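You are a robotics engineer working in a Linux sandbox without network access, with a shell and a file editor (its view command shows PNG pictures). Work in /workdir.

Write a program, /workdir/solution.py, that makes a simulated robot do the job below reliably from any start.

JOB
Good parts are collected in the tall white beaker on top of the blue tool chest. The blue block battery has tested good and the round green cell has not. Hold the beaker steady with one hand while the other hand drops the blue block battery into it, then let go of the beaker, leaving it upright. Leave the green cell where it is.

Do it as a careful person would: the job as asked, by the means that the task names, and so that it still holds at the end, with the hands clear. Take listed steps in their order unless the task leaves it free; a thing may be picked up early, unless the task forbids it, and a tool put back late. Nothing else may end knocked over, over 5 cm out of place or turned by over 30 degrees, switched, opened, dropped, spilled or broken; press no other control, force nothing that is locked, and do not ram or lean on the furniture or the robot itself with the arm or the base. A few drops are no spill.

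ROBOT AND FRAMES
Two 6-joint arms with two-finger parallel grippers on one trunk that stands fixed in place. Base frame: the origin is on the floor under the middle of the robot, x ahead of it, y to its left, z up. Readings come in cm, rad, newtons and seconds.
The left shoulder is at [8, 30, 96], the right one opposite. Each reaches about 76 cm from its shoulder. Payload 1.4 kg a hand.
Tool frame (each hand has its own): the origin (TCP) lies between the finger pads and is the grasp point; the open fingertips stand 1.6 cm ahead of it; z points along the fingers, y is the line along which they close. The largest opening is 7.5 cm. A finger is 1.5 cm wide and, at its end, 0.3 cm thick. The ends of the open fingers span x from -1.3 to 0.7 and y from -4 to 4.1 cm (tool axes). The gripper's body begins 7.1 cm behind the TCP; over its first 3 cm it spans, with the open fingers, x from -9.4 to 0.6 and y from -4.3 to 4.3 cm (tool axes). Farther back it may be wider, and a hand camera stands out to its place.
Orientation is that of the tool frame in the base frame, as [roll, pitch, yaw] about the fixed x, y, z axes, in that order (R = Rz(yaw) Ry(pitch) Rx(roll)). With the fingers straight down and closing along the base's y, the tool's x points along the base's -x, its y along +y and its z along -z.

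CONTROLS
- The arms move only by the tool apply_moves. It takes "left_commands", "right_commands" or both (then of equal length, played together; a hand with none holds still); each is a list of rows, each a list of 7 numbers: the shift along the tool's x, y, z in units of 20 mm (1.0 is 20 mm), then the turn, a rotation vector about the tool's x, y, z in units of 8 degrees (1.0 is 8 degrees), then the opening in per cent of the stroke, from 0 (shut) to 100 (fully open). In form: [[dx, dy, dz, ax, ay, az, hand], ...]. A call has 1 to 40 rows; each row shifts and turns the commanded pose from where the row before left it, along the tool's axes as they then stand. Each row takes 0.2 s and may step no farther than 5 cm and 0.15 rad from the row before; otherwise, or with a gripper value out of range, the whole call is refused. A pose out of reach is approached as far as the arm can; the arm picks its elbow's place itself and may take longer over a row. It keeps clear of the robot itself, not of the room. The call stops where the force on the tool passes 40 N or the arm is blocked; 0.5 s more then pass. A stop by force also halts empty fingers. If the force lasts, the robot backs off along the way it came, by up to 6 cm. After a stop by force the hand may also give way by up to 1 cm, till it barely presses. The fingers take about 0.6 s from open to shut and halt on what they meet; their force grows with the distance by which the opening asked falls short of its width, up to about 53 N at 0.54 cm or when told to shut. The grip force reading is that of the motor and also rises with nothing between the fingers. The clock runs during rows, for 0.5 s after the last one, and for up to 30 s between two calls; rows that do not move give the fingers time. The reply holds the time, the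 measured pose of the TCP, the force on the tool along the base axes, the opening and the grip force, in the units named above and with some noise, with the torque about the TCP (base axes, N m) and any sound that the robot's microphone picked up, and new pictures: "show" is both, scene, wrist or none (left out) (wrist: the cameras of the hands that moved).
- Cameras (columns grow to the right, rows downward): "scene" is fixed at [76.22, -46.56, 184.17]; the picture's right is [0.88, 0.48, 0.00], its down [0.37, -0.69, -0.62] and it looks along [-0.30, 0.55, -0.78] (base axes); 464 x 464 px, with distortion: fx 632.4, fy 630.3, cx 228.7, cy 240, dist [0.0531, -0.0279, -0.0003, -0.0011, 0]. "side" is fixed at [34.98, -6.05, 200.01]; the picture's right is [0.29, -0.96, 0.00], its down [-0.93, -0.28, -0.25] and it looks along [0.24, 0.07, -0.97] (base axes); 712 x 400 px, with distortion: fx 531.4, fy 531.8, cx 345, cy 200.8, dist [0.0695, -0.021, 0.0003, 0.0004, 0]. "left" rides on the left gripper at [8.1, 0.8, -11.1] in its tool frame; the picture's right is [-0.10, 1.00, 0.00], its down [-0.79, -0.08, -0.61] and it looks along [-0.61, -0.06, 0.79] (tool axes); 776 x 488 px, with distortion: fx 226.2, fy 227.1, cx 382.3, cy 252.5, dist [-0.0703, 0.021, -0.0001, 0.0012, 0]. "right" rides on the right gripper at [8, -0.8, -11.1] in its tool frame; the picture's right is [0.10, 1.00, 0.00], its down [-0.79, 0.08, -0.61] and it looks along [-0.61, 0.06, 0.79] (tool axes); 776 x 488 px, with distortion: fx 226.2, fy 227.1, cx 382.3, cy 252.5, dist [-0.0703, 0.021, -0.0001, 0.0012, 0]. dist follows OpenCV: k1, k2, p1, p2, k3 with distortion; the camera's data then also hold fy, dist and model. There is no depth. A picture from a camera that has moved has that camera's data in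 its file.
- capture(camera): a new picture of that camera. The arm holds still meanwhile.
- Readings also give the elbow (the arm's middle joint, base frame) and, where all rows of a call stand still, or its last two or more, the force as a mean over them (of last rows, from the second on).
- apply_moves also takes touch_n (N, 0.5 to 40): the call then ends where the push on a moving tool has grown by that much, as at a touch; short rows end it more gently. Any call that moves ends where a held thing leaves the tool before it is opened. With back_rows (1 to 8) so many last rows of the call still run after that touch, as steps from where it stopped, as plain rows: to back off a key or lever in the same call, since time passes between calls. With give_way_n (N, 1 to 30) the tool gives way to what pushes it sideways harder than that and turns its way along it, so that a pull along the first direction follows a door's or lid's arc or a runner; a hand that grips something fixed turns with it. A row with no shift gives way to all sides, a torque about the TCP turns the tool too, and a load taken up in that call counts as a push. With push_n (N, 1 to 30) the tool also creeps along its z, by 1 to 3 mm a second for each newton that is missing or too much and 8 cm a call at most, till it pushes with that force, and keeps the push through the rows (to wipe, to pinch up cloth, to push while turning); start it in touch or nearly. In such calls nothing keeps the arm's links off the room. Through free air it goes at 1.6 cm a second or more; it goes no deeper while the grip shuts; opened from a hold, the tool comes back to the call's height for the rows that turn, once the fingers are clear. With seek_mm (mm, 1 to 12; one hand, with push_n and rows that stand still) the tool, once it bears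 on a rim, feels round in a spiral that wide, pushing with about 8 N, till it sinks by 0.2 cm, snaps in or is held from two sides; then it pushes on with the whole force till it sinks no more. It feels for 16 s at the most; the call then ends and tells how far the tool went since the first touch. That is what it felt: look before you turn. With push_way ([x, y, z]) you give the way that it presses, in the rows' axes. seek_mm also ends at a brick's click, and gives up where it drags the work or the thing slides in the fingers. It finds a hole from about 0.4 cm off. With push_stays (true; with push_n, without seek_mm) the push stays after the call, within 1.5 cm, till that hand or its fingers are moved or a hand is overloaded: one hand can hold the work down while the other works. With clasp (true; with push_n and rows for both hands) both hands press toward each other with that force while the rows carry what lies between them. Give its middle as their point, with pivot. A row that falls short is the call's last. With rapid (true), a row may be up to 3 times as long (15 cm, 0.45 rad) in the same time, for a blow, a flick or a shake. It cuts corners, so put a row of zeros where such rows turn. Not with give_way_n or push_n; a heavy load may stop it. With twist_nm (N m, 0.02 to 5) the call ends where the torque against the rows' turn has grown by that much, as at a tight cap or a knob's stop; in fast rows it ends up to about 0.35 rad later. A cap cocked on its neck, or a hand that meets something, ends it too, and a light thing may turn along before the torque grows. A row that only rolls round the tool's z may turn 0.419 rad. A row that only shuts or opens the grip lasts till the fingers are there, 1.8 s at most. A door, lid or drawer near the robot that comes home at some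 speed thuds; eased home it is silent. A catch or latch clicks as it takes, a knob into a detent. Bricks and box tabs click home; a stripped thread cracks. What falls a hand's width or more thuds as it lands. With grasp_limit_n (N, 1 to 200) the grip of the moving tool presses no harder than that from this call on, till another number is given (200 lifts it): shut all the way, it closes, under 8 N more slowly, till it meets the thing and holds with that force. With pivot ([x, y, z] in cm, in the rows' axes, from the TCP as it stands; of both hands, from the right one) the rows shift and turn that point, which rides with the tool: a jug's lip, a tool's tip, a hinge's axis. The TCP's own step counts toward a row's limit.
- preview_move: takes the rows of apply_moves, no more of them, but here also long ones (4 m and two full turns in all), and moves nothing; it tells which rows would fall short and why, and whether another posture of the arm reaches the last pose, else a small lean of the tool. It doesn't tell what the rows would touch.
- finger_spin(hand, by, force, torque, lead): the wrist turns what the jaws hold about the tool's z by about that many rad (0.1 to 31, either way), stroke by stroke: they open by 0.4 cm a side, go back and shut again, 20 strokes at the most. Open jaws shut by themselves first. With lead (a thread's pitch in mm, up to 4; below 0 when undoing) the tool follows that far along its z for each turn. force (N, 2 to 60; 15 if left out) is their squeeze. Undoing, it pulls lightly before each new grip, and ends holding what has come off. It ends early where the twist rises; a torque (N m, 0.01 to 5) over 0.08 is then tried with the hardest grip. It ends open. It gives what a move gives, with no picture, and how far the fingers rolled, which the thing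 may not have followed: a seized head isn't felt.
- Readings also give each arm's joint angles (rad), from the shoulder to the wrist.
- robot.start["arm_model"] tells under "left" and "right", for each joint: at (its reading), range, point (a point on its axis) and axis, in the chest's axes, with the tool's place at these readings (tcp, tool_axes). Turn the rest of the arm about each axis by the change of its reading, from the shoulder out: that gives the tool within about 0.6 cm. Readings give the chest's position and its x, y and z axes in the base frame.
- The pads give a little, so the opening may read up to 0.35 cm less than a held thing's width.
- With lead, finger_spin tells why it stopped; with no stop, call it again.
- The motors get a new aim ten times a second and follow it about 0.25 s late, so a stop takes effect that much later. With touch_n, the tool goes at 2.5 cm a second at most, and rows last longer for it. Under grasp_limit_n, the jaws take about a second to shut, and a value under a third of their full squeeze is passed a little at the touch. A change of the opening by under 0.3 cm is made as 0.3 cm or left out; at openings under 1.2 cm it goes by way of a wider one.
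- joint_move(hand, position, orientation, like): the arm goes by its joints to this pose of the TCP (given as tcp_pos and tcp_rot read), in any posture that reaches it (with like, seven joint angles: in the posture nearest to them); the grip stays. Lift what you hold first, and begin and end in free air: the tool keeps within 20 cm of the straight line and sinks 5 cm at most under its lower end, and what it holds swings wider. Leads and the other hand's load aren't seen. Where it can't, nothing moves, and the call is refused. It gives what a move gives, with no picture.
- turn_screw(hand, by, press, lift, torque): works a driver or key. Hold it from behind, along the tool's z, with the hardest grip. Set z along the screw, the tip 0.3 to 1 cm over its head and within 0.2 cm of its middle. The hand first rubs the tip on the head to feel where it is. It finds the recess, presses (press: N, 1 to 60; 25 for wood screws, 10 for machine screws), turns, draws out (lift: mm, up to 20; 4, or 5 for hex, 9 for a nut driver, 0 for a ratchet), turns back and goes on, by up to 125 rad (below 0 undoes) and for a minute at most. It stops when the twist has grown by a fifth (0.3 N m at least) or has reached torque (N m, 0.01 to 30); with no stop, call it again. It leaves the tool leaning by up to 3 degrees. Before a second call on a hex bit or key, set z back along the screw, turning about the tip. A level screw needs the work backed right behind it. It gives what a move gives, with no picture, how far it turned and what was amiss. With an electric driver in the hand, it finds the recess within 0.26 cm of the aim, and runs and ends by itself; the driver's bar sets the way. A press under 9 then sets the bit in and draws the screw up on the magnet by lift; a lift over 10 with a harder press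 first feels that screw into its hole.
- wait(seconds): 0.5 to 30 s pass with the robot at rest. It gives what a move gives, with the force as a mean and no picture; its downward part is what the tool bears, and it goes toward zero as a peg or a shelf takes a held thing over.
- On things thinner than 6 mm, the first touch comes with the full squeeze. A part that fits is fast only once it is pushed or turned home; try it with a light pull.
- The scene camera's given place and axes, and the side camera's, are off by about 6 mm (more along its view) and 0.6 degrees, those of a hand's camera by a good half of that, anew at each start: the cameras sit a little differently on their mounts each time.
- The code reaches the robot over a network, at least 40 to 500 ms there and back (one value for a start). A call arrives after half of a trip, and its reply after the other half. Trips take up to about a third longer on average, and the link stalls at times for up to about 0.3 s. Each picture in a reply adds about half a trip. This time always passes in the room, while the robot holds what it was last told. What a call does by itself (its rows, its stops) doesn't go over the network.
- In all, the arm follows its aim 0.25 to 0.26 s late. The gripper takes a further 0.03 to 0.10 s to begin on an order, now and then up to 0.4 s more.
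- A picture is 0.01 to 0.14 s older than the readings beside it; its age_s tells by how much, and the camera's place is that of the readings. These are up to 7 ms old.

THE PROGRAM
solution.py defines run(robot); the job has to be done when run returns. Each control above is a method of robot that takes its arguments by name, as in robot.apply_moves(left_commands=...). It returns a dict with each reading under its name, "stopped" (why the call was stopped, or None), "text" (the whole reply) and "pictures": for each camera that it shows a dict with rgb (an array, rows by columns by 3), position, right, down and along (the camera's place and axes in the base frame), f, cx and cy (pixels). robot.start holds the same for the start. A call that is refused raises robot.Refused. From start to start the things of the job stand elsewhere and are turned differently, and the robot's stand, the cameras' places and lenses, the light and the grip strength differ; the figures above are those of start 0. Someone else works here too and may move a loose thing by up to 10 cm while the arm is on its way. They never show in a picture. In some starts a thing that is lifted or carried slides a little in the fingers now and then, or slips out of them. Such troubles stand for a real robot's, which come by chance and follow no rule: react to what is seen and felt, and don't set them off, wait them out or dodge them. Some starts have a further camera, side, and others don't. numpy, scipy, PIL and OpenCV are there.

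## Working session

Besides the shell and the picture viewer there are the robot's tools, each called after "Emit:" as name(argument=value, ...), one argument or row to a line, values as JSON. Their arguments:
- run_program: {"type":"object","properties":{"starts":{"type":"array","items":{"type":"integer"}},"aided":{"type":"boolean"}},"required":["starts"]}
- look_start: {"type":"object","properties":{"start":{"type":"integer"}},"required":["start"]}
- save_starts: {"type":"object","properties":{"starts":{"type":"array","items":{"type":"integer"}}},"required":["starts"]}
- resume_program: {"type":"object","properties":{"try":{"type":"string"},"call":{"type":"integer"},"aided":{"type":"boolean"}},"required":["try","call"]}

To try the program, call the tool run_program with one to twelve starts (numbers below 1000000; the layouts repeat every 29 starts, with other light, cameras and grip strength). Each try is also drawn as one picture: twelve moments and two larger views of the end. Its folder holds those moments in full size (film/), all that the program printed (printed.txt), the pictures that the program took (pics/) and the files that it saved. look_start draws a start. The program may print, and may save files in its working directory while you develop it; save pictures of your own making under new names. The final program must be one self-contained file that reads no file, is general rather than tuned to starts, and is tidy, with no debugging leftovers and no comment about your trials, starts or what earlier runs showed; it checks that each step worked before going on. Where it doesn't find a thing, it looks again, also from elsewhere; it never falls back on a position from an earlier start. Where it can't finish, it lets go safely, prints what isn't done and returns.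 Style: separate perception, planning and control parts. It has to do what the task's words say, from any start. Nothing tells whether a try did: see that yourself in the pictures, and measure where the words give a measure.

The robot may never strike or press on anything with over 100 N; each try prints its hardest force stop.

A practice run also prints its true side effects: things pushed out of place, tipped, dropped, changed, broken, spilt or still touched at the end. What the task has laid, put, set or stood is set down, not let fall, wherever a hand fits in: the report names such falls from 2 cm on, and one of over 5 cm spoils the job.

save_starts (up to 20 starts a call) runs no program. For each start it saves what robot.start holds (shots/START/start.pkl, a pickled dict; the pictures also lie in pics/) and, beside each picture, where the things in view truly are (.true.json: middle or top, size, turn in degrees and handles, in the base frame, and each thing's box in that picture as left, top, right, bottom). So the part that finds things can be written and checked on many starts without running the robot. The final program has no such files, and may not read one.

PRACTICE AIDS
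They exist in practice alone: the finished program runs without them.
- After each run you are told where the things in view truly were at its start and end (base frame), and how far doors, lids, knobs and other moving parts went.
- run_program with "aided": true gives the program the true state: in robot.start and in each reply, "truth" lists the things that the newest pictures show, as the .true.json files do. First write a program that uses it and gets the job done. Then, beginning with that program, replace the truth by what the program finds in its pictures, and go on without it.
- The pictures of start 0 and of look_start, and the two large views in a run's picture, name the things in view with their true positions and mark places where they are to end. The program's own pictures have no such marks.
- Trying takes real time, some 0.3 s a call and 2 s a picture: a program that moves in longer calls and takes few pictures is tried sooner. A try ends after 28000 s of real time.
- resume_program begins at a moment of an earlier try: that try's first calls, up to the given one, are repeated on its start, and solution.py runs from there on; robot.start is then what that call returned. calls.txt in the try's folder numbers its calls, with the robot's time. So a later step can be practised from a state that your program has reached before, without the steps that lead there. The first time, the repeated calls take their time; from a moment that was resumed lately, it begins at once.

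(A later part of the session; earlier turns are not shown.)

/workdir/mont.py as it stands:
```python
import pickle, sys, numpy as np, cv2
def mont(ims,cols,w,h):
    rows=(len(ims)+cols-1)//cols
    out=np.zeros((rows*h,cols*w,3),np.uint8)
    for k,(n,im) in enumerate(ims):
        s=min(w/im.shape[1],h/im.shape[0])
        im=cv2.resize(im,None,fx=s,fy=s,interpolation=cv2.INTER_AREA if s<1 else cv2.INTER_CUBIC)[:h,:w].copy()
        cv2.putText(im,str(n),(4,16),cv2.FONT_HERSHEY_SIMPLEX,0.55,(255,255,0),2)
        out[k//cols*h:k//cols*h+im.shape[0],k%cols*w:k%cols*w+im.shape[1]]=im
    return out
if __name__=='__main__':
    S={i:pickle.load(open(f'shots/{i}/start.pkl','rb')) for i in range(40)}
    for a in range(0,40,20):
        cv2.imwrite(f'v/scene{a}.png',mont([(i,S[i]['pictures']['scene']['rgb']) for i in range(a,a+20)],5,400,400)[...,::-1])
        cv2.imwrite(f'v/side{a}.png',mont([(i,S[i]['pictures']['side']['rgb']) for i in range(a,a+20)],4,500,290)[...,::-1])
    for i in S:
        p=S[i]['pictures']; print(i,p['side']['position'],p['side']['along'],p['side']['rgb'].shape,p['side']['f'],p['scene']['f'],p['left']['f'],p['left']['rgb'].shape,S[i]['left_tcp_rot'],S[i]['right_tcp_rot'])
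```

```bash
cd /workdir && cat dev/p2b_stance.py dev/p3_route.py
```

```text
@dataclass
class Stance:
    """A pose of one hand at a thing that stands at place, with the way out of it and what it costs."""
    position: np.ndarray
    axes: np.ndarray
    way_out: np.ndarray
    opening: float
    cost: float
    place: np.ndarray

    def backed(self, distance):
        return self.position + distance * self.way_out, self.axes

    def at(self, place):
        """The same stance for the thing at another place."""
        turn = place[2] - self.place[2]
        return replace(self, position=foot(place) + turned(self.position - foot(self.place), turn), place=place,
                       axes=turned(self.axes.T, turn).T, way_out=turned(self.way_out, turn))


class Options:
    """The cheapest of many stances, each with the balls that the hand and its load take up in it."""

    def __init__(self, place, position, axes, way_out, opening, cost, balls, most):
        order = [i for i in np.argsort(cost)[:most] if np.isfinite(cost[i])]
        opening = np.broadcast_to(opening, cost.shape)
        self.stances = [Stance(position[i], axes[i], way_out[i], opening[i], cost[i], place) for i in order]
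        self.cost, self.balls = cost[order], balls[order]

    def best(self, obstacles):
        """The cheapest stance that keeps clear of these balls, or None."""
        if not self.stances:
            return None
        gap = ball_gap(self.balls, obstacles)
        cost = np.where(gap > 0.9, self.cost + 5 * shortfall(gap, 2.8), np.inf)
        best = np.argmin(cost)
        return replace(self.stances[best], cost=cost[best]) if np.isfinite(cost[best]) else None


def within_reach(arm, position, axes, way_out, distances):
    """Which poses are in reach all along their way out, and the joint readings along it for those."""
    points = position[:, None] + np.array(distances)[:, None] * way_out[:, None]
    joints, ok = arm.solve(points, axes[:, None])
    keep = np.flatnonzero(ok.all(1))
    return keep, joints[keep]


def stretch_cost(arm, joints):
    """Prefers a bent elbow and a wrist that is not swung far."""
    return shortfall(joints[..., 2] - arm.CRANK, 0.7) + 0.3 * (joints[..., 4] - np.pi / 2) ** 2


def flattened(balls):
    return balls.reshape(len(balls), balls.shape[1] * balls.shape[2], 4)


def pinch_options(arm, chest, beaker):
    """Ways to pinch the beaker's wall, with the fingers lying along the rim as they come down on it."""
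    side, swing, tilt = grid([-1, 1], np.arange(-60, 61, 10) * DEG, np.arange(45, 85, 3) * DEG).T
    bearing = arm.bearing_to(beaker.place) + swing
    axes = tool_axes(bearing, tilt)
    depth = np.minimum(2.0, 4.6 / np.tan(tilt) + 0.1)
    ahead = np.minimum(depth / np.tan(tilt), 1.4 * np.cos(tilt))
    chord = np.minimum(depth * np.tan(tilt), 5.0) + ahead
    sag = RIM_RADIUS - WALL - np.sqrt((RIM_RADIUS - WALL) ** 2 - (chord / 2) ** 2)
    tip = (foot(beaker.place) + (BEAKER_HEIGHT - depth)[:, None] * UP + (chord / 2 - ahead)[:, None] * heading(bearing)
           + (side * (RIM_RADIUS - 0.05 - (WALL + sag) / 2))[:, None] * axes[..., 1])
    position = tip - axes @ FINGERTIP
    way_out = np.cos(0.55) * UP - np.sin(0.55) * heading(bearing)
    opening = WALL + sag + 1.9
    keep, joints = within_reach(arm, position, axes, way_out, (0, 2, 4))
    balls = arm.balls(joints, opening[keep, None])
    room = room_gap(balls, chest).min(1)
    cost = (np.where(room > 1, 3 * shortfall(room, 3), np.inf) + stretch_cost(arm, joints[:, 0])
            + (np.maximum(tilt[keep] - 55 * DEG, 0) / (14 * DEG)) ** 2
            + (np.maximum(tilt[keep] - 75 * DEG, 0) / (3 * DEG)) ** 2)
    return Options(beaker.place, position[keep], axes[keep], way_out[keep], opening[keep], cost, balls[:, 0], 60)


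def pick_cost(arm, chest, beaker, position, axes, way_out, opening):
    """For poses at the battery: which are in reach, their cost by how tight they are, and their balls."""
    keep, joints = within_reach(arm, position, axes, way_out, (0, 2.5, 5))
    balls = arm.balls(joints, opening[keep, None])
    under = furniture_gap(balls[..., NOT_FINGERS, :], chest).min(1)
    around = beaker_gap(balls, beaker).min(1)
    free = (under > 0.6) & (around > 0.6) & (room_gap(balls, chest).min(1) > 0)
    cost = np.where(free, 3 * shortfall(under, 3) + 5 * shortfall(around, 2.5), np.inf)
    return keep, cost + stretch_cost(arm, joints[:, 0]), flattened(balls[:, ::2])


def pick_options(arm, chest, beaker, battery):
    """Ways to take the battery by two opposite faces."""
    quarter, skew, tilt, play, short = grid(range(4), np.arange(-24, 25, 8) * DEG, np.arange(25, 86, 5) * DEG,
                                            [3.0, 1.8], [0.2, 0.9]).T
    bearing = battery.place[2] + quarter * np.pi / 2 + skew
    axes = tool_axes(bearing, tilt)
    width, depth = np.where(quarter % 2, *battery.size[:2]), np.where(quarter % 2, *battery.size[1::-1])
    height = np.maximum(battery.size[2] - 1.3, 0.4 - (axes @ FINGERTIP)[:, 2])
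    position = foot(battery.place) + height[:, None] * UP - short[:, None] * heading(bearing)
    way_out = 0.3 * UP - axes[..., 2]
    way_out /= length(way_out)[:, None]
    opening = np.minimum(width * np.cos(skew) + depth * np.abs(np.sin(skew)) + play, STROKE)
    keep, cost, balls = pick_cost(arm, chest, beaker, position, axes, way_out, opening)
    cost += ((skew / (13 * DEG)) ** 2 + 0.4 * (3 - play) + 0.3 * (width - 1.7) + (short - 0.2))[keep]
    return Options(battery.place, position[keep], axes[keep], way_out[keep], opening[keep], cost, balls, 80)


def load_of(stance, battery):
    """The battery's balls in the axes of the tool that takes it in this stance."""
    balls = battery_balls(battery)
    return with_radius((balls[:, :3] - stance.position) @ stance.axes, balls[:, 3])


def load_balls(load, position, axes):
    return with_radius(position[..., None, :] + load[:, :3] @ transposed(axes), load[:, 3])


def drop_options(arm, chest, beaker, load, opening):
    """Ways to bring a held battery into the beaker's mouth, as low as the fingers allow."""
    swing, tilt, short, aside, rise = grid(np.arange(-45, 46, 15) * DEG, np.arange(50, 111, 7.5) * DEG,
                                           [0, 0.7, 1.4, 2.0], [-1, 0, 1], [-0.5, 0.5, 1.5, 2.5]).T
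    bearing = arm.bearing_to(beaker.place) + swing
    axes = tool_axes(bearing, tilt)
    middle = foot(beaker.place) - short[:, None] * heading(bearing) + aside[:, None] * axes[..., 1]
    position = middle - (axes @ load[:, :3].mean(0)) * [1, 1, 0] + (BEAKER_HEIGHT + rise)[:, None] * UP
    way_out = np.cos(0.2) * UP - np.sin(0.2) * heading(bearing)
    keep, joints = within_reach(arm, position, axes, way_out, (0, 5))
    balls = arm.balls(joints[:, 0], opening)
    held = load_balls(load, position[keep], axes[keep])
    inside = RIM_RADIUS - WALL - (apart(held[..., :3], beaker.place) + held[..., 3]).max(1)
    around = np.minimum(beaker_gap(balls, beaker), room_gap(balls, chest))
    above = (held[..., 2] - held[..., 3]).min(1) - RIM_Z
    cost = np.where((inside > 0.6) & (around > 0.8), 7 * shortfall(inside, 2.2) + 3 * shortfall(around, 1.8), np.inf)
    cost += 0.25 * (above + 3) + 0.5 * stretch_cost(arm, joints[:, 0])
    swept = np.concatenate([balls, held, held - [0, 0, 3, 0]], 1)
    return Options(beaker.place, position[keep], axes[keep], way_out[keep], opening, cost, swept, 250)


@dataclass
class Plan:
    """Who holds the beaker and how, and what has to be moved first, if anything."""
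    holder: str
    pinch: Stance
    cost: float
    relay: tuple = None         # the side that first moves the battery, and how it takes it and sets it down
    shift: tuple = None         # the side that first moves the beaker, and how it takes it and sets it down


def other(side):
    return SIDES[1 - SIDES.index(side)]


def cheapest(choices):
    return min(filter(None, choices), key=lambda choice: choice.cost, default=None)


class Planner:
    """Chooses the hands' roles and stances for the things as they stand."""
    RELAY_COST, SHIFT_COST = 5.0, 7.0
    DROP_OPENING = 4.0

    def __init__(self, scene):
        self.arms, self.chest, self.beaker, self.battery = scene.arms, scene.chest, scene.beaker, scene.battery
        self.cell = cell_balls(scene.cell)

    def plan(self):
        """The cheapest plan; things are moved about first only where the job is awkward as they stand."""
        best = cheapest(self.direct(side, self.beaker, self.battery) for side in SIDES)
        if not best or best.cost > self.RELAY_COST + 2:
            best = cheapest([best] + [self.with_relay(side) for side in SIDES])
        if not best or best.cost > self.SHIFT_COST + 6:
            best = cheapest([best] + [self.with_shift(side) for side in SIDES])
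        return best

    def pick(self, side, obstacles):
        return pick_options(self.arms[side], self.chest, self.beaker, self.battery).best(np.vstack([obstacles, self.cell]))

    def drop(self, side, load, obstacles):
        return drop_options(self.arms[side], self.chest, self.beaker, load, self.DROP_OPENING).best(obstacles)

    def direct(self, holder, beaker, battery, tries=12):
        """The best plan in which one hand holds the beaker while the other takes and drops the battery."""
        dropper = self.arms[other(holder)]
        pinches = pinch_options(self.arms[holder], self.chest, beaker)
        picks = pinches.stances and pick_options(dropper, self.chest, beaker, battery)
        pick = picks and picks.best(self.cell)
        if not pick:
            return None
        drops = drop_options(dropper, self.chest, beaker, load_of(pick, battery), self.DROP_OPENING)
        best = None
        for count, (pinch, balls) in enumerate(zip(pinches.stances, pinches.balls)):
            if not drops.stances or best and (count >= tries or pinch.cost + pick.cost + drops.cost[0] > best.cost):
                break
            stances = drops.best(balls), picks.best(np.vstack([balls, self.cell]))
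            if all(stances) and ball_gap(balls, battery_balls(battery)) > 1:
                best = cheapest([best, Plan(holder, pinch, pinch.cost + sum(stance.cost for stance in stances))])
        return best

    def free_places(self, step, radius, balls):
        """Places on the open front part of the mat where a thing of this radius stands clear of these balls."""
        places = self.chest.places(step, radius)
        discs = with_radius(foot(places)[:, None] + UP, radius)
        return places[(self.chest.local(foot(places))[:, 0] < STORED_FROM - radius) & (ball_gap(discs, balls) > 0)]

    def set_downs(self, side, pick, places):
        """For each place, the best way for a hand that took the battery in this stance to set it down there."""
        arm = self.arms[side]
        swings = np.arange(-30, 31, 15) * DEG
        stances = [pick.at(np.r_[place[:2], arm.bearing_to(place) + swing + pick.place[2] - azimuth(pick.axes[:, 2])])
                   for place in places for swing in swings]
        parts = (np.array([getattr(stance, name) for stance in stances])
                 for name in ("position", "axes", "way_out", "opening"))
        keep, cost, balls = pick_cost(arm, self.chest, self.beaker, *parts)
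        cost = np.where(ball_gap(balls, self.cell) > 1, cost, np.inf)
        return [replace(stances[i], cost=value) for i, value in zip(keep, cost) if np.isfinite(value)]

    def with_relay(self, holder):
        """The best plan in which the battery is first set down where the dropping hand can take it."""
        if not pinch_options(self.arms[holder], self.chest, self.beaker).stances:
            return None
        dropper, best = self.arms[other(holder)], None
        places = self.free_places(2.5, 3.5, self.cell)
        places = places[apart(places, self.beaker.place) > RIM_RADIUS + 4.5]
        for side in SIDES:
            pick = self.pick(side, np.zeros((0, 4)))
            downs = self.set_downs(side, pick, places) if pick else []

            def promise(down):
                off_square = (down.place[2] - dropper.bearing_to(down.place) + np.pi / 4) % (np.pi / 2) - np.pi / 4
                return (down.cost + 0.03 * apart(down.place, pick.place) + 3 * off_square ** 2
                        + (max(apart(down.place, dropper.base) - 56, 0) / 6) ** 2
                        + 4 * shortfall(apart(down.place, self.beaker.place), 16))

            tried = []
            for down in sorted(downs, key=promise):
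                if len(tried) < 6 and all(apart(down.place, place) > 4 for place in tried):
                    tried.append(down.place)
                    plan = self.direct(holder, self.beaker, replace(self.battery, place=down.place), 4)
                    if plan:
                        cost = plan.cost + self.RELAY_COST + pick.cost + down.cost
                        best = cheapest([best, replace(plan, cost=cost, relay=(side, pick, down))])
        return best

    def with_shift(self, side):
        """The best plan in which this hand first moves the beaker a little, toward the other hand."""
        arm, around = self.arms[side], np.vstack([battery_balls(self.battery), self.cell])
        toward = self.arms[other(side)].bearing_to(self.beaker.place) + np.pi
        pinch = pinch_options(arm, self.chest, self.beaker).best(around)
        best = None
        for distance, turn in grid([3.0, 4.4, 7.0, 10.0], np.array([0, -30, 30, -75, 75]) * DEG):
            cost = self.SHIFT_COST + 0.3 * distance + 6 * (distance > 5)
            if not pinch or best and best.cost < cost + 3:
                break
            down = pinch.at(self.beaker.place + distance * heading(toward + turn))
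            local = self.chest.local(foot(down.place))
            way = with_radius(foot(np.linspace(pinch.place, down.place, 5)) + UP, FOOT_RADIUS)
            if ((np.abs(local[:2]) < MAT_HALF - FOOT_RADIUS - 0.7).all() and ball_gap(way, around) > 0.8
                    and local[0] < max(STORED_FROM - FOOT_RADIUS, self.chest.local(foot(pinch.place))[0])
                    and arm.solve(*down.backed(4))[1] and arm.solve(*down.backed(0))[1]):
                plan = self.direct(side, Beaker(down.place), self.battery, 4)
                if plan:
                    best = cheapest([best, replace(plan, cost=plan.cost + cost, shift=(side, pinch, down))])
        return best


def route(arm, start, goal, gap_of, margin):
    """Joint waypoints from start to goal that keep the margin, or None.

    gap_of(joints) gives the gap to everything around; close to either end less than the margin will do.
    """
    ends = np.array([start, goal])
    end_gaps, end_points = gap_of(ends), arm.balls(ends, 0.0)[:, ::6, :3]

    def is_free(joints):
        points = arm.balls(joints, 0.0)[:, None, ::6, :3]
        travel = length(points - end_points).mean(-1)
        return gap_of(joints) >= np.minimum(margin, (end_gaps - 0.3 + 0.15 * travel).min(1))

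    def leg_is_free(a, b):
        return is_free(np.linspace(a, b, 3 + int(length((b - a) * levers) / 1.2))).all()

    levers = np.array([50, 40, 35, 25, 18, 12])
    if leg_is_free(start, goal):
        return [goal]
    random = np.random.default_rng(0)
    for spread in (6, 12, 20):
        samples = (start + random.uniform(-0.1, 1.1, (500, 1)).clip(0, 1) * (goal - start)
                   + random.normal(0, spread, (500, 6)) * [1, 1.5, 1.5, 1, 0.5, 0.3] / levers)
        samples = samples[arm.solve(*arm.pose(samples), spare=0.6)[1] & (samples[:, 2] > arm.CRANK + 0.2)]
        nodes = np.vstack([ends, samples[is_free(samples)][:150]])
        legs = length((nodes[:, None] - nodes) * levers) + 3
        checked = set()
        for _ in range(400):
            before = shortest_path(legs, directed=False, indices=1, return_predecessors=True)[1]
            if before[0] < 0:
                break
            way = [0]
            while way[-1] != 1:
                way.append(before[way[-1]])
            for a, b in zip(way, way[1:]):
                if (a, b) not in checked and not leg_is_free(nodes[a], nodes[b]):
                    legs[a, b] = legs[b, a] = np.inf
                    break
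                checked.add((a, b))
            else:
                return list(nodes[way[1:]])
    return None


def gap_function(arm, scene, obstacles, opening, load):
    """A function that gives, for joint readings, the gap from the arm and its load to everything around.

    A load also has to stay over the mat, where it can be taken up again if it slips.
    """
    def gap_of(joints):
        balls = arm.balls(joints, opening)
        gaps = [room_gap(balls, scene.chest)]
        if load is not None:
            held = load_balls(load + [0, 0, 0, 0.3], *arm.pose(joints))
            inside = (MAT_HALF - np.abs(scene.chest.local(held[..., :3].mean(-2))[..., :2])).min(-1)
            gaps += [furniture_gap(held, scene.chest) + 1.5, inside + 1]
            balls = np.concatenate([balls, held], -2)
        gaps.append(ball_gap(balls, obstacles))
        if scene.beaker:
            gaps.append(beaker_gap(balls, scene.beaker))
        else:
            above = box_distance(scene.chest.local(balls[..., :3]), (*-MAT_HALF, 0), (*MAT_HALF, BEAKER_HEIGHT))
            gaps.append((above - balls[..., 3]).min(-1))
        return np.min(gaps, axis=0)
    return gap_of


def stand_off(scene, obstacles, arm, position, axes, opening, load):
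    """How to stand farther off from a pose, for a first look from there."""
    back, up = grid([0, 3, 6], [0, 2, 4, 6]).T
    shifts = up[:, None] * UP - back[:, None] * heading(azimuth(axes[:, 2]))
    joints, ok = arm.solve(position + shifts, np.broadcast_to(axes, (len(shifts), 3, 3)))
    gap = gap_function(arm, scene, obstacles, opening, load)(joints)
    return shifts[np.argmax(np.where(ok, np.minimum(gap, 5) - 0.25 * np.abs(length(shifts) - 6), -99))]


def lookout(arm, scene, number):
    """A pose near the body from which a hand's camera overlooks the mat; each number gives another."""
    swing, height, tilt = ((0.25, 24, 52), (-0.15, 28, 50), (0.55, 21, 55))[number % 3]
    target = scene.beaker.place if scene.beaker else scene.chest.place
    bearing = arm.bearing_to(target)
    radius = np.clip(apart(target, arm.base) - 14, 28, 33)
    return (arm.base + radius * heading(bearing + arm.mirror * swing) + height * UP,
            tool_axes(bearing + 0.5 * arm.mirror * swing, tilt * DEG))


def blind_rise(arm, joints, swing):
    """Waypoints that draw a hand in toward its shoulder and raise it, for when the chest's place is unknown."""
    position, axes = arm.pose(joints)
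    bearing = -arm.mirror * joints[0]
    drawn_in = arm.base + 20 * heading(bearing) + (position[2] - arm.base[2]) * UP
    raised = arm.base + 26 * heading(swing) + 24 * UP
    return [arm.solve(drawn_in, axes)[0], arm.solve(raised, tool_axes(swing, 52 * DEG))[0]]


def has_moved(before, now, stance):
    """Whether a thing stands so differently from what a stance was chosen for that it needs a new one."""
    return (apart(now.place, stance.place) > 1.2 or getattr(before, "size", 0) != getattr(now, "size", 0)
            or isinstance(now, Battery) and abs(now.place[2] - stance.place[2]) > 10 * DEG)
```

```bash
cd /workdir && cat dev/p4_control.py dev/dbg.py lib.py t13.py util.py
```

```text
# ======================================================================================
# Control
# ======================================================================================

class Setback(Exception):
    """A step didn't work; the job goes on from a fresh look."""


class Hand:
    """Drives one arm along paths given as joint readings."""
    ROW_TIME, ROW_SHIFT, ROW_TURN = 0.2, 2.0, 8 * DEG

    def __init__(self, robot, side):
        self.robot, self.side = robot, side
        self.arm = Arm(side, robot.start["arm_model"][side], robot.start["chest position"])
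        self.note(robot.start)
        self.aim, self.opening = self.joints, STROKE

    def note(self, reply):
        self.reply = reply
        self.joints = np.delete(reply[f"{self.side}_joint angles"], 2)
        self.width = reply[f"{self.side}_gripper_width"]

    def pose(self):
        return self.arm.pose(self.joints)

    def balls(self):
        return self.arm.balls(self.joints, self.width)

    def send(self, steps, **options):
        """Plays steps (shift and turn, in tool axes) with the present opening."""
        rows = np.c_[steps[:, :3] / self.ROW_SHIFT, steps[:, 3:] / self.ROW_TURN,
                     np.full(len(steps), np.clip(100 * self.opening / STROKE, 0, 100))]
        for part in np.array_split(rows, -(-len(rows) // 40)):
            try:
                self.note(self.robot.apply_moves(**{f"{self.side}_commands": part.tolist()}, **options))
            except self.robot.Refused as refusal:
                self.aim = self.joints
                raise Setback(f"the {self.side} hand's move was refused: {refusal}")
            if self.reply["stopped"]:
                self.aim = self.joints
                raise Setback(f"the {self.side} hand stopped: {self.reply['stopped']}")

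    def follow(self, waypoints, speed):
        """Moves through joint waypoints at about this speed (cm/s), easing in and out."""
        corners = np.array([self.aim, *waypoints])
        path = np.vstack([np.linspace(a, b, 30, endpoint=False) for a, b in zip(corners, corners[1:])] + [corners[-1]])
        steps = self.steps_along(path)
        times = np.r_[0, np.cumsum(np.maximum(length(steps[:, :3]), 30 * length(steps[:, 3:])) / speed + 1e-9)]
        share = np.linspace(0, 1, int(1.3 * times[-1] / self.ROW_TIME) + 3)
        share -= 0.3 * np.sin(2 * np.pi * share) / (2 * np.pi)
        rows = np.stack([np.interp(np.r_[share, 1, 1] * times[-1], times, joint) for joint in path.T], 1)
        self.send(self.steps_along(rows))
        self.aim = corners[-1]

    def steps_along(self, path):
        positions, axes = self.arm.read_pose(path)
        return np.c_[np.einsum("nij,ni->nj", axes[:-1], np.diff(positions, axis=0)),
                     Rotation.from_matrix(transposed(axes[:-1]) @ axes[1:]).as_rotvec()]

    def glide(self, position, axes, tolerance, speed=5.0):
        """A short straight move that makes up for the joints' sag and friction."""
        for attempt in range(4):
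            here, _ = self.pose()
            if attempt and length(position - here) < tolerance:
                break
            aimed, aimed_axes = self.arm.pose(self.aim)
            lead = aimed - here
            goal = position + lead * min(1, 1.5 / (length(lead) + 1e-9))
            turn = Rotation.from_matrix(aimed_axes.T @ axes).as_rotvec()
            share = np.linspace(0, 1, 5)[1:, None]
            self.follow(self.arm.solve(aimed + share * (goal - aimed),
                                       aimed_axes @ Rotation.from_rotvec(share * turn).as_matrix())[0], speed)
            debug('glide', self.side, attempt, 'err', self.pose()[0] - position, 'lead', self.arm.pose(self.aim)[0] - self.pose()[0], (self.aim - self.joints) / DEG, self.reply[self.side + '_force'])
        return length(position - self.pose()[0])

    def set_opening(self, opening):
        self.opening = opening
        self.send(np.zeros((4, 6)))

    def grip(self, force):
        self.opening = 0.0
        self.send(np.zeros((5, 6)), grasp_limit_n=force)
        return self.width


class Job:
    """The steps of the job, each checked before the next."""
    ROUNDS = 10
    RIM_FORCE, BATTERY_FORCE = 15.0, 35.0

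    def __init__(self, robot):
        self.robot = robot
        self.hands = {side: Hand(robot, side) for side in SIDES}
        self.scene = Scene({side: hand.arm for side, hand in self.hands.items()})
        self.fixed_cameras = [name for name in ("scene", "side") if name in robot.start["pictures"]]
        self.holder = self.pinch = None          # the hand on the beaker, and its stance
        self.carrier = self.pick = None          # the hand with the battery, and the stance it took it in
        self.load = None
        self.shifted = np.zeros(3)               # how far the robot itself has moved the beaker
        self.dropped = False

    # ---- looking

    def views(self, names, pictures=None):
        postures = {side: (hand.joints, hand.width) for side, hand in self.hands.items()}
        return [self.scene.view(name, (pictures or self.robot.capture(camera=name)["pictures"])[name], postures)
                for name in names]

    def look(self, hand, name):
        """Sights a thing with a hand's camera, and with the fixed ones too if it isn't where it was."""
        views = self.views([hand.side])
        if name not in self.scene.update(views, ()):
            if name not in self.scene.update(views + self.views(self.fixed_cameras), (name,)):
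                raise Setback(f"the {name} isn't to be seen")
        debug_look(self, hand, name)
        return getattr(self.scene, name)

    def find_chest(self):
        """Finds the chest, if need be after drawing the hands back and up to see better."""
        views = self.views(self.fixed_cameras, self.robot.start["pictures"])
        self.scene.find_chest(views)
        for swing in (0.0, 0.4, -0.4):
            if self.scene.chest:
                self.scene.update(views, ("beaker",))
                return
            for hand in self.hands.values():
                hand.follow(blind_rise(hand.arm, hand.aim, swing), 10)
            views = self.views([*self.fixed_cameras, *SIDES])
            self.scene.find_chest(views)
        raise Setback("the tool chest isn't to be seen")

    def survey(self, wanted, lookouts=3):
        """Looks over the mat with every camera, from other places too while a wanted thing is missing."""
        free = [hand for hand in self.hands.values() if hand not in (self.holder, self.carrier)]
        for number in range(lookouts):
            for hand in free:
                self.withdraw(hand, number)
            views = self.views([*self.fixed_cameras, *(hand.side for hand in free)])
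            seen = self.scene.update(views, wanted)
            self.scene.find_cell(views)
            debug_look(self, None, seen)
            if seen.issuperset(wanted):
                break
        return seen

    # ---- moving

    def obstacles(self, hand):
        balls = [self.hands[other(hand.side)].balls(), cell_balls(self.scene.cell)]
        if self.scene.battery and not self.carrier:
            balls.append(battery_balls(self.scene.battery))
        return np.vstack(balls)

    def travel(self, hand, position, axes, via=None):
        """Takes a hand to a pose by a route that keeps clear of everything."""
        gap_of = gap_function(hand.arm, self.scene, self.obstacles(hand), max(hand.opening, hand.width),
                              self.load if hand is self.carrier else None)
        goal = hand.arm.solve(position, axes)[0]
        for margin in (4.0, 2.5, 1.5):
            waypoints = route(hand.arm, hand.aim, goal, gap_of, margin)
            if waypoints:
                debug('route', hand.side, len(waypoints), margin)
                return hand.follow(waypoints, 9 if hand is self.carrier else 14)
        raise Setback(f"the {hand.side} hand has no free route")

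    def withdraw(self, hand, number=0):
        """Takes an empty hand back to where it is out of the way and overlooks the mat."""
        position, axes = lookout(hand.arm, self.scene, number)
        if length(position - hand.pose()[0]) > 3:
            self.travel(hand, position, axes)
        if hand.opening < STROKE:
            hand.set_opening(STROKE)

    def approach(self, hand, name, stance, choose, distance):
        """Brings a hand to this distance before a stance, sighting the thing on the way.

        choose() gives a new stance where the thing turns out to stand elsewhere.
        """
        near = False
        for _ in range(7):
            if not stance:
                break
            if hand is not self.carrier:
                hand.opening = stance.opening
            position, axes = stance.backed(distance)
            if not near:
                position = position + stand_off(self.scene, self.obstacles(hand), hand.arm, position, axes, hand.opening, self.load if hand is self.carrier else None)
            self.travel(hand, position, axes)
            before = getattr(self.scene, name)
            thing = self.look(hand, name)
            if has_moved(before, thing, stance):
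                stance, near = choose(), False
            elif near:
                return stance.at(thing.place)
            else:
                stance, near = stance.at(thing.place), True
        raise Setback(f"the {hand.side} hand can't get at the {name}")

    # ---- the steps

    def take_beaker(self, hand, pinch):
        """Pinches the beaker's wall at the rim."""
        pinch = self.approach(hand, "beaker", pinch, lambda: None, 4.0)
        hand.glide(*pinch.backed(2.6), 0.3)
        beaker = self.look(hand, "beaker")
        if apart(beaker.place, pinch.place) > 1:
            raise Setback("the beaker has moved")
        pinch = pinch.at(beaker.place)
        self.holder, self.pinch = hand, pinch
        hand.glide(*pinch.backed(0), 0.2, speed=3)
        self.look(hand, "beaker")
        width = hand.grip(self.RIM_FORCE)
        debug('pinch width', width, hand.reply[hand.side + '_grip_force'], 'expected', pinch.opening - 1.9)
        if not 0.12 < width < pinch.opening - 1.0:
            raise Setback("the fingers missed the beaker's wall")
        self.look(hand, "beaker")

    def carry_beaker(self, shift):
        """Moves the held beaker over the mat, lifted just clear of it."""
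        hand, start = self.holder, self.scene.beaker.place
        position, axes = hand.pose()
        hand.glide(position + 0.8 * UP, axes, 0.4, speed=3)
        hand.glide(position + 0.8 * UP + shift, axes, 0.4, speed=3)
        hand.glide(position + shift, axes, 0.2, speed=3)
        self.scene.expect(Beaker(start + shift))
        self.shifted += (self.look(hand, "beaker").place - start) * [1, 1, 0]

    def release_beaker(self):
        hand, pinch = self.holder, self.pinch
        hand.set_opening(pinch.opening)
        position, axes = hand.pose()
        hand.glide(position + 4 * pinch.way_out, axes, 1.0, speed=3)
        self.holder = self.pinch = None

    def take_battery(self, hand, pick):
        """Takes the battery and lifts it clear of the mat."""
        def choose():
            return Planner(self.scene).pick(hand.side, self.hands[other(hand.side)].balls())

        pick = self.approach(hand, "battery", pick or choose(), choose, 5.0)
        hand.glide(*pick.backed(0), 0.3)
        width = hand.grip(self.BATTERY_FORCE)
        debug('battery width', width)
        if not 1.2 < width < 4.8:
            hand.set_opening(pick.opening)
            hand.glide(*pick.backed(5), 1.0)
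            raise Setback("the fingers missed the battery")
        position, axes = hand.pose()
        self.carrier, self.pick = hand, replace(pick, position=position, axes=axes)
        self.load = load_of(self.pick, self.scene.battery)
        hand.glide(position + 2.0 * UP + 1.5 * pick.way_out, axes, 1.0)
        self.check_load()

    def check_load(self):
        if self.carrier.width < 1.2:
            raise Setback("the battery slipped out of the fingers")

    def set_down_battery(self, place):
        """Stands the carried battery on the mat at a place."""
        hand, down = self.carrier, self.pick.at(place)
        self.travel(hand, down.position + 2.0 * UP + 1.5 * down.way_out, down.axes)
        self.scene.update(self.views([hand.side]), ())
        hand.glide(down.position, down.axes, 0.3, speed=3)
        self.check_load()
        hand.set_opening(down.opening)
        self.carrier = None
        self.scene.expect(replace(self.scene.battery, place=place))
        hand.glide(*down.backed(5), 1.0)

    def drop_battery(self):
        """Brings the battery into the mouth of the held beaker and lets go of it."""
        hand = self.carrier

        def choose():
            return Planner(self.scene).drop(hand.side, self.load, self.holder.balls())

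        drop = self.approach(hand, "beaker", choose(), choose, 5.5)
        if hand.glide(*drop.backed(0), 0.4) > 1.0:
            raise Setback("the battery isn't over the beaker's mouth")
        self.look(hand, "beaker")
        self.check_load()
        self.holder.note(hand.reply)
        if self.holder.width < 0.12:
            raise Setback("the beaker slipped out of the fingers")
        hand.set_opening(hand.width + 1.4)
        debug(hand.reply['text'])
        self.carrier, self.dropped = None, True
        hand.glide(*drop.backed(5), 1.0)

    def work(self):
        """Goes on from where the job stands; tells whether the battery is in the beaker."""
        if not self.carrier:
            seen = self.survey(("beaker", "battery"), 1 if self.dropped else 3)
            if "beaker" not in seen:
                raise Setback("the beaker isn't to be seen standing")
            if "battery" not in seen:
                if self.dropped:
                    return True
                raise Setback("the battery isn't to be seen")
            self.dropped = False
            if self.holder and not Planner(self.scene).pick(other(self.holder.side), self.holder.balls()):
                self.release_beaker()
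                return False
        if not self.holder:
            plan = Planner(self.scene).plan()
            debug(plan and (plan.holder, plan.cost, 'relay', plan.relay and plan.relay[2].place, 'shift', plan.shift and plan.shift[2].place))
            if not plan:
                raise Setback("the hands can't reach the things")
            if plan.relay:
                side, pick, down = plan.relay
                self.take_battery(self.hands[side], pick)
                self.set_down_battery(down.place)
                return False
            if plan.shift:
                side, pinch, down = plan.shift
                self.take_beaker(self.hands[side], pinch)
                self.carry_beaker(down.place - pinch.place)
                self.release_beaker()
                return False
            self.take_beaker(self.hands[plan.holder], plan.pinch)
        if not self.carrier:
            self.take_battery(self.hands[other(self.holder.side)], None)
        self.drop_battery()
        return False

    def run(self):
        self.find_chest()
        for _ in range(self.ROUNDS):
            try:
                if self.work():
                    break
            except Setback as setback:
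                print(f"Setback: {setback}.")
                break
        if self.holder:
            if length(self.shifted) > 2:
                self.carry_beaker(-self.shifted)
            self.release_beaker()
        self.survey(("beaker",), 1)


def run(robot):
    Job(robot).run()


np.set_printoptions(precision=2,suppress=True,linewidth=220)
import time as _t
def debug(*a): print(*a)
def debug_look(job,hand,name):
    S=job.scene; r=max((h.reply for h in job.hands.values()),key=lambda r:r['time']); o=f"t={r['time']:.0f} look {hand.side if hand else 'all'} {name}: "
    for t in (S.beaker,S.battery):
        if t: o+=f"{t.name} {t.place[:2]} "+(f"{t.place[2]/DEG:.0f} {t.size[2]} " if t.name=='battery' else '')
    f=getattr(S,'lastfit',None)
    if f: o+=' '.join(f'{k[0][0]}{k[1][:3]} {f.met[k]}/{f.in_view[k]}' for k in f.met)
    if 'truth' in r:
        th=r['truth']['things'] if isinstance(r['truth'],dict) else r['truth']
        o+=' TRUE '+' '.join(f"{t['name'][-7:]} {t['centre']} y{t['yaw']:.0f} t{t['tilt']}" for t in th if t['name'] in('water beaker','block battery'))
    print(o)
_acc=Scene.accept
def _accept(s,fit,things): s.lastfit=fit; _acc(s,fit,things)
Scene.accept=_accept
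import os; os.environ['OMP_NUM_THREADS']='1'; os.environ['OPENBLAS_NUM_THREADS']='1'
from util import *
import time,sys
cv2.setNumThreads(1)
exec(compile(''.join(open(f).read() for f in sorted(glob.glob('dev/p[0-3]*.py'))),'parts','exec'))
np.set_printoptions(precision=2,suppress=True,linewidth=220)
def tthings(th):
    d=th['top tool chest drawer']; a=-np.array(d['axis']); a/=np.linalg.norm(a); h=np.array(d['handles'][0])+a*26.1; b=th['block battery']
    return Chest(np.r_[h[:2],azimuth(a)]),Beaker(np.r_[th['water beaker']['centre'][:2],0]),Battery(np.r_[b['centre'][:2],b['yaw']*DEG])
def arms_of(st): return {s:Arm(s,st['arm_model'][s],st['chest position']) for s in SIDES}
def postures_of(st): return {s:(np.delete(st[s+'_joint angles'],2),st[s+'_gripper_width']) for s in SIDES}
def rel(C,p): return C.local(foot(p))[:2]
def draw(view,rgb,pose,things,s=1):
    im=cv2.resize((255*(rgb/255.)**.75).astype(np.uint8),None,fx=s,fy=s,interpolation=cv2.INTER_CUBIC)
    for t,col in zip(things,[(255,255,0),(255,0,0),(0,255,0)]):
        if t is None: continue
        o=t.outline(t.place,pose[0]); px,n,sh=view.trace(o,pose); sh=sh&view.clear(pose[0],o.points,[x for x in things if x and x is not t and not isinstance(t,Beaker)])
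        for p,nn in zip(px[sh],n[sh]):
            p=(p+.5)*s-.5; cv2.line(im,tuple(np.rint(p).astype(int)),tuple(np.rint(p+nn*2).astype(int)),col,1)
    return im
from lib import *
def desc(st,arm): return 'tilt %2.0f sw %3.0f c %.1f'%(np.arccos(-st.axes[2,2])/DEG,((azimuth(st.axes[:,2])-arm.bearing_to(st.place)+np.pi)%(2*np.pi)-np.pi)/DEG,st.cost)
def scene_of(i):
    st=load(i); th=truth(i); S=Scene(arms_of(st)); S.chest,S.beaker,S.battery=tthings(th); S.cell=np.r_[th['rechargeable cell']['centre'][:2],0]; return S
def show(i,S):
    t=time.time(); P=Planner(S); p=P.plan(); t=time.time()-t
    if not p: print(i,'NO PLAN',round(t,1),flush=True); return
    o=''
    if p.relay: o=f'RELAY {p.relay[0]} pick {desc(p.relay[1],S.arms[p.relay[0]])} down {p.relay[2].place} {desc(p.relay[2],S.arms[p.relay[0]])}'; P.battery=replace(P.battery,place=p.relay[2].place)
    if p.shift: o=f'SHIFT {p.shift[0]} {p.shift[2].place-p.shift[1].place}'; P.beaker=Beaker(p.shift[2].place)
    A=S.arms[p.holder]; D=S.arms[other(p.holder)]; hb=A.balls(A.solve(*p.pinch.backed(0))[0],1.0); pk=P.pick(D.side,hb); dr=pk and P.drop(D.side,load_of(pk,P.battery),hb)
    print(i,p.holder,'%.1f'%p.cost,'| pinch',desc(p.pinch,A),'side',int(np.sign((p.pinch.position-foot(p.pinch.place))@p.pinch.axes[:,1])),'| pick',pk and desc(pk,D),'| drop',dr and desc(dr,D),dr and round(dr.position[2]-RIM_Z,1),o,'(%.1fs)'%t,flush=True)
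if __name__=='__main__':
    for i in eval(sys.argv[1]): show(i,scene_of(i))
import pickle, json, glob, numpy as np, cv2
from mont import mont
def load(i): return pickle.load(open(f'shots/{i}/start.pkl','rb'))
def truth(i):
    th={}
    for f in glob.glob(f'shots/{i}/pics/*.true.json'):
        for t in json.load(open(f))['things']: th[t['name']]=t
    return th
def loadpic(png):
    d=json.load(open(png[:-4]+'.json')); d['rgb']=cv2.imread(png)[...,::-1].copy(); return d
def K(c): return np.array([[c['f'],0,c['cx']],[0,c['fy'],c['cy']],[0,0,1.]])
def RC(c): return np.array([c['right'],c['down'],c['along']],float)
def proj(c,P):
    X=(np.atleast_2d(P)-np.array(c['position']))@RC(c).T
    return cv2.projectPoints(X.astype(float),np.zeros(3),np.zeros(3),K(c),np.array(c['dist'],float))[0][:,0]
def ray(c,uv):
    n=cv2.undistortPoints(np.array(uv,float).reshape(-1,1,2),K(c),np.array(c['dist'],float))[:,0]
    return np.c_[n,np.ones(len(n))]@RC(c)
def onz(c,uv,z):
    r=ray(c,uv); p=np.array(c['position']); return p+r*((z-p[2])/r[:,2])[:,None]
def ortho(c,z,x0,x1,y0,y1,s):
    xs=np.arange(x1,x0,-1/s); ys=np.arange(y1,y0,-1/s)
    X,Y=np.meshgrid(xs,ys,indexing='ij')
    uv=proj(c,np.c_[X.ravel(),Y.ravel(),np.full(X.size,z)]).reshape(*X.shape,2).astype(np.float32)
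    im=cv2.remap(c['rgb'],uv[...,0],uv[...,1],cv2.INTER_LINEAR)
    for x in range(int(np.ceil(x0/20))*20,int(x1),20):
        r=min(int((x1-x)*s),im.shape[0]-1); im[r,::3]=(255,255,0); cv2.putText(im,str(x),(2,r-2),0,0.4,(255,0,255),1)
    for y in range(int(np.ceil(y0/20))*20,int(y1),20):
        r=min(int((y1-y)*s),im.shape[1]-1); im[::3,r]=(255,255,0); cv2.putText(im,str(y),(r+2,im.shape[0]-4),0,0.4,(255,0,255),1)
    return im
```

```bash
cd /workdir && ls runs/005_start21 runs/005_start21/film | head -50; cat runs/005_start21/printed.txt; cat runs/005_start21/calls.txt | cut -c1-160
```

```text
runs/005_start21:
calls.txt
film
film.png
pics
printed.txt
solution.py

runs/005_start21/film:
00_0s.png
01_15s.png
02_28s.png
03_40s.png
04_53s.png
05_61s.png
06_67s.png
07_83s.png
08_95s.png
09_104s.png
10_112s.png
11_119s.png
route left 1 4.0
route right 1 4.0
t=15 look all {'chest', 'beaker', 'battery'}: beaker [56.57  1.69] battery [53.56 -9.76] 95 4.45 sche 39/61 sbea 4/7 sbat 0/0 sche 76/82 sbea 69/70 sbat 32/32 lche 69/86 lbea 66/70 lbat 32/32 rche 64/88 rbea 61/70 rbat 14/32 TRUE battery [53.8, -9.0, 98.4] y-86 t0  beaker [56.8, 2.4, 102.5] y94 t0
('left', np.float64(2.1143552381211688), 'relay', None, 'shift', None)
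route left 1 4.0
t=28 look left beaker: beaker [56.28  1.81] battery [53.39 -9.8 ] 93 4.45 lche 30/45 lbea 57/63 lbat 31/32 TRUE battery [53.8, -9.0, 98.4] y-86 t0  beaker [56.8, 2.4, 102.5] y94 t0
route left 1 4.0
t=31 look left beaker: beaker [56.24  1.86] battery [53.28 -9.71] 93 4.45 lche 22/42 lbea 52/65 lbat 30/32 TRUE battery [53.8, -9.0, 98.4] y-86 t0  beaker [56.8, 2.4, 102.5] y94 t0
glide left 0 err [-0.22  0.1   1.12] lead [ 0.14 -0.19 -0.31] [ 0.17  0.69 -0.56  0.15  0.27  0.35] [-6.4, 4.0, -3.9]
glide left 1 err [ 0.18 -0.11 -1.32] lead [-0.05 -0.08  1.01] [ 0.11 -0.76 -0.22 -0.46  0.15  0.35] [5.3, -1.1, 3.9]
glide left 2 err [-0.05 -0.01  1.39] lead [-0.   -0.07 -0.38] [ 0.08  0.73 -0.82  0.83  0.12  0.33] [-5.1, 3.5, -4.2]
glide left 3 err [ 0.19 -0.11 -1.4 ] lead [-0.19  0.04  1.03] [ 0.05 -1.3   0.56 -0.65  0.1   0.31] [6.2, -2.4, 4.5]
t=38 look left beaker: beaker [56.24  1.95] battery [53.28 -9.64] 93 4.45 lche 22/42 lbea 37/46 lbat 31/32 TRUE battery [53.8, -9.0, 98.4] y-86 t0  beaker [56.8, 2.4, 102.5] y94 t0
glide left 0 err [-0.51  0.25  1.17] lead [ 0.31 -0.21 -0.15] [ 0.12  0.53 -0.23 -0.7   0.26  0.33] [-6.9, 3.1, -4.5]
glide left 1 err [ 0.12 -0.03  0.46] lead [ 0.19 -0.19 -0.61] [ 0.15  0.27  0.93 -1.09  0.28  0.35] [-1.7, 1.4, -0.1]
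glide left 2 err [ 0.28 -0.1  -0.94] lead [-0.09 -0.09  0.33] [ 0.18 -0.82  1.05 -0.98  0.31  0.26] [5.6, -2.0, 3.5]
glide left 3 err [ 0.12 -0.03 -0.33] lead [-0.21 -0.05  0.67] [ 0.21 -0.6  -0.23  0.25  0.33  0.27] [-3.1, 2.4, -3.1]
t=46 look left beaker: beaker [56.24  2.  ] battery [53.26 -9.6 ] 93 4.45 lche 21/39 lbea 41/44 lbat 31/32 TRUE battery [53.8, -9.0, 98.4] y-86 t0  beaker [56.8, 2.4, 102.5] y94 t0
pinch width 0.55 17.9 expected 0.615963888719766
t=49 look left beaker: beaker [56.27  2.16] battery [53.28 -9.61] 93 4.45 lche 24/41 lbea 30/42 lbat 31/32 TRUE battery [53.8, -9.0, 98.4] y-86 t0  beaker [56.8, 2.6, 102.7] y97 t1
route right 1 4.0
t=53 look right battery: beaker [56.46  2.21] battery [53.49 -9.38] 93 4.45 rche 38/60 rbea 44/49 rbat 21/32 TRUE battery [53.8, -9.0, 98.4] y-86 t0  beaker [56.8, 2.6, 102.7] y97 t1
route right 1 4.0
t=55 look right battery: beaker [56.41  2.16] battery [54.91 -9.32] 2 1.7 rche 38/68 rbea 26/35 rbat 21/32 sche 37/50 sbea 27/32 sbat 0/0 sche 83/91 sbea 45/47 sbat 0/0 TRUE battery [53.8, -9.0, 98.4] y-86 t0  beaker [56.8, 2.6, 102.7] y97 t1
route right 1 4.0
t=61 look right battery: beaker [56.25  2.05] battery [54.98 -9.41] 1 1.7 rche 47/78 rbea 21/32 rbat 21/32 TRUE battery [53.8, -9.0, 98.4] y-86 t0  beaker [56.8, 2.6, 102.7] y97 t1
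route right 1 4.0
t=64 look right battery: beaker [56.25  1.77] battery [54.98 -9.55] -1 1.7 rche 31/64 rbea 23/35 rbat 16/32 TRUE battery [53.8, -9.0, 98.4] y-86 t0  beaker [56.8, 2.5, 102.7] y97 t1
glide right 0 err [-0.02  0.08 -0.11] lead [0.46 0.08 0.13] [-0.14  0.66 -0.82 -0.43  0.16  0.1 ] [-4.9, -1.7, -0.5]
battery width 2.48
glide right 0 err [ 0.24  0.01 -1.5 ] lead [0.02 0.07 1.41] [ 0.16 -1.17 -0.59  0.23  0.45  0.31] [1.8, 0.5, -2.0]
glide right 1 err [-0.05  0.05  0.07] lead [0.07 0.01 1.34] [ 0.09 -1.01 -0.64  0.1   0.47  0.29] [-0.4, -0.6, -3.1]
route right 2 4.0
t=83 look right beaker: beaker [56.23  1.8 ] battery [54.95 -9.56] -1 1.7 rche 0/0 rbea 12/21 TRUE battery [54.1, -7.3, 116.7] y-8 t35  beaker [56.8, 2.5, 102.7] y97 t1
route right 1 4.0
t=85 look right beaker: beaker [56.27  1.93] battery [54.94 -9.55] -1 1.7 rche 0/0 rbea 14/18 TRUE battery [55.4, -1.9, 116.5] y-8 t35  beaker [56.8, 2.5, 102.7] y97 t1
glide right 0 err [ 0.03 -0.06  0.53] lead [ 0.22  0.19 -0.45] [ 0.19  0.61  0.18 -0.87  0.53 -0.07] [-0.2, -0.1, 1.9]
glide right 1 err [ 0.06  0.06 -0.06] lead [ 0.16  0.13 -0.4 ] [ 0.15  0.43  0.36 -0.9   0.49 -0.09] [0.2, -0.1, 1.2]
t=90 look right beaker: beaker [56.4  2.2] battery [54.94 -9.55] -1 1.7 rche 0/0 rbea 26/30 TRUE battery [56.0, -0.6, 111.2] y-8 t35  beaker [56.8, 2.5, 102.7] y97 t1
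time: 92.4
left_tcp_pos: [58.68, 5.42, 110.31]
left_tcp_rot: [3.02, 0.986, 2.538]
left_force: [-3.0, 1.4, -1.6]
left_mean force: [-1.96, 1.15, -2.32]
left_ft_torque: [-0.02, -0.11, -0.01]
left_gripper_width: 0.55
left_grip_force: 17.3
left_joint angles: [0.438, 0.606, 0.0, 0.822, 0.724, 1.555, -0.091]
left_elbow: [21.4, 22.8, 117.69]
right_tcp_pos: [55.98, 1.02, 112.1]
right_tcp_rot: [-0.421, 1.466, 0.95]
right_force: [-2.4, -0.6, 0.5]
right_mean force: [-2.55, -0.89, 0.48]
right_ft_torque: [-0.04, 0.07, 0.02]
right_gripper_width: 3.89
right_grip_force: 0.1
right_joint angles: [0.3, 0.585, 0.0, 1.408, -0.618, 0.508, 0.129]
right_elbow: [21.81, -25.1, 118.01]
right joints allow a turn about the tool's z of: [1.92, -2.094]
chest position: [-0.0, 0.0, 96.0]
chest axes: [[1.0, 0.0, 0.0], [0.0, 1.0, 0.0], [0.0, 0.0, 1.0]]
heard: thud
glide right 0 err [ 0.45  0.45 -1.58] lead [-0.36 -0.22  1.18] [-0.13 -1.18 -0.38  0.77 -0.13 -0.03] [0.2, 0.3, -1.7]
glide right 1 err [-0.01  0.07  0.05] lead [-0.35 -0.29  1.13] [-0.21 -1.12 -0.49  0.98 -0.15  0.04] [0.6, 0.6, -3.4]
route right 1 4.0
t=103 look all {'chest', 'beaker'}: beaker [56.55  2.01] battery [55.   -9.51] -1 1.7 sche 42/54 sbea 29/32 sche 84/90 sbea 45/47 rche 62/83 rbea 45/67 TRUE battery [57.1, 3.6, 97.4] y-26 t89  beaker [56.9, 2.4, 102.6] y97 t1
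glide left 0 err [ 0.16 -0.21 -0.21] lead [-0.18  0.13  0.78] [-0.05 -0.06 -1.59  1.2  -0.02 -0.1 ] [0.0, -0.3, -1.0]
route left 1 4.0
t=118 look all {'chest', 'beaker'}: beaker [56.68  2.09] battery [55.02 -9.47] -1 1.7 sche 40/61 sbea 7/8 sche 77/83 sbea 69/70 lche 62/80 lbea 65/70 rche 62/84 rbea 63/70 TRUE battery [57.1, 3.6, 97.3] y-26 t90  beaker [57.0, 2.4, 102.5] y97 t0
1 10.5 s apply_moves
2 15.2 s apply_moves
3 15.3 s capture
4 15.6 s capture
5 15.9 s capture
6 16.5 s capture
7 28.2 s apply_moves
8 28.3 s capture
9 30.6 s apply_moves
10 30.8 s capture
11 32.8 s apply_moves
12 34.5 s apply_moves
13 36.1 s apply_moves
14 37.8 s apply_moves
15 37.9 s capture
16 40.1 s apply_moves
17 42.0 s apply_moves
18 43.7 s apply_moves
19 45.5 s apply_moves
20 45.7 s capture
21 48.9 s apply_moves
22 49.1 s capture
23 52.9 s apply_moves
24 53.1 s capture
25 55.4 s apply_moves
26 55.5 s capture
27 56.1 s capture
28 56.4 s capture
29 61.4 s apply_moves
30 61.5 s capture
31 63.9 s apply_moves
32 64.0 s capture
33 67.1 s apply_moves
34 69.9 s apply_moves
35 72.2 s apply_moves
36 73.8 s apply_moves
37 82.6 s apply_moves
38 82.8 s capture
39 85.4 s apply_moves
40 85.5 s capture
41 88.8 s apply_moves
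42 90.2 s apply_moves
43 90.4 s capture
44 92.4 s apply_moves
45 95.1 s apply_moves
46 96.9 s apply_moves
47 101.8 s apply_moves
48 103.4 s apply_moves
49 103.7 s capture
50 103.9 s capture
51 104.2 s capture
52 109.0 s apply_moves
53 112.1 s apply_moves
54 116.0 s apply_moves
55 117.6 s apply_moves
56 117.7 s capture
57 118.0 s capture
58 118.3 s capture
59 118.5 s capture
```

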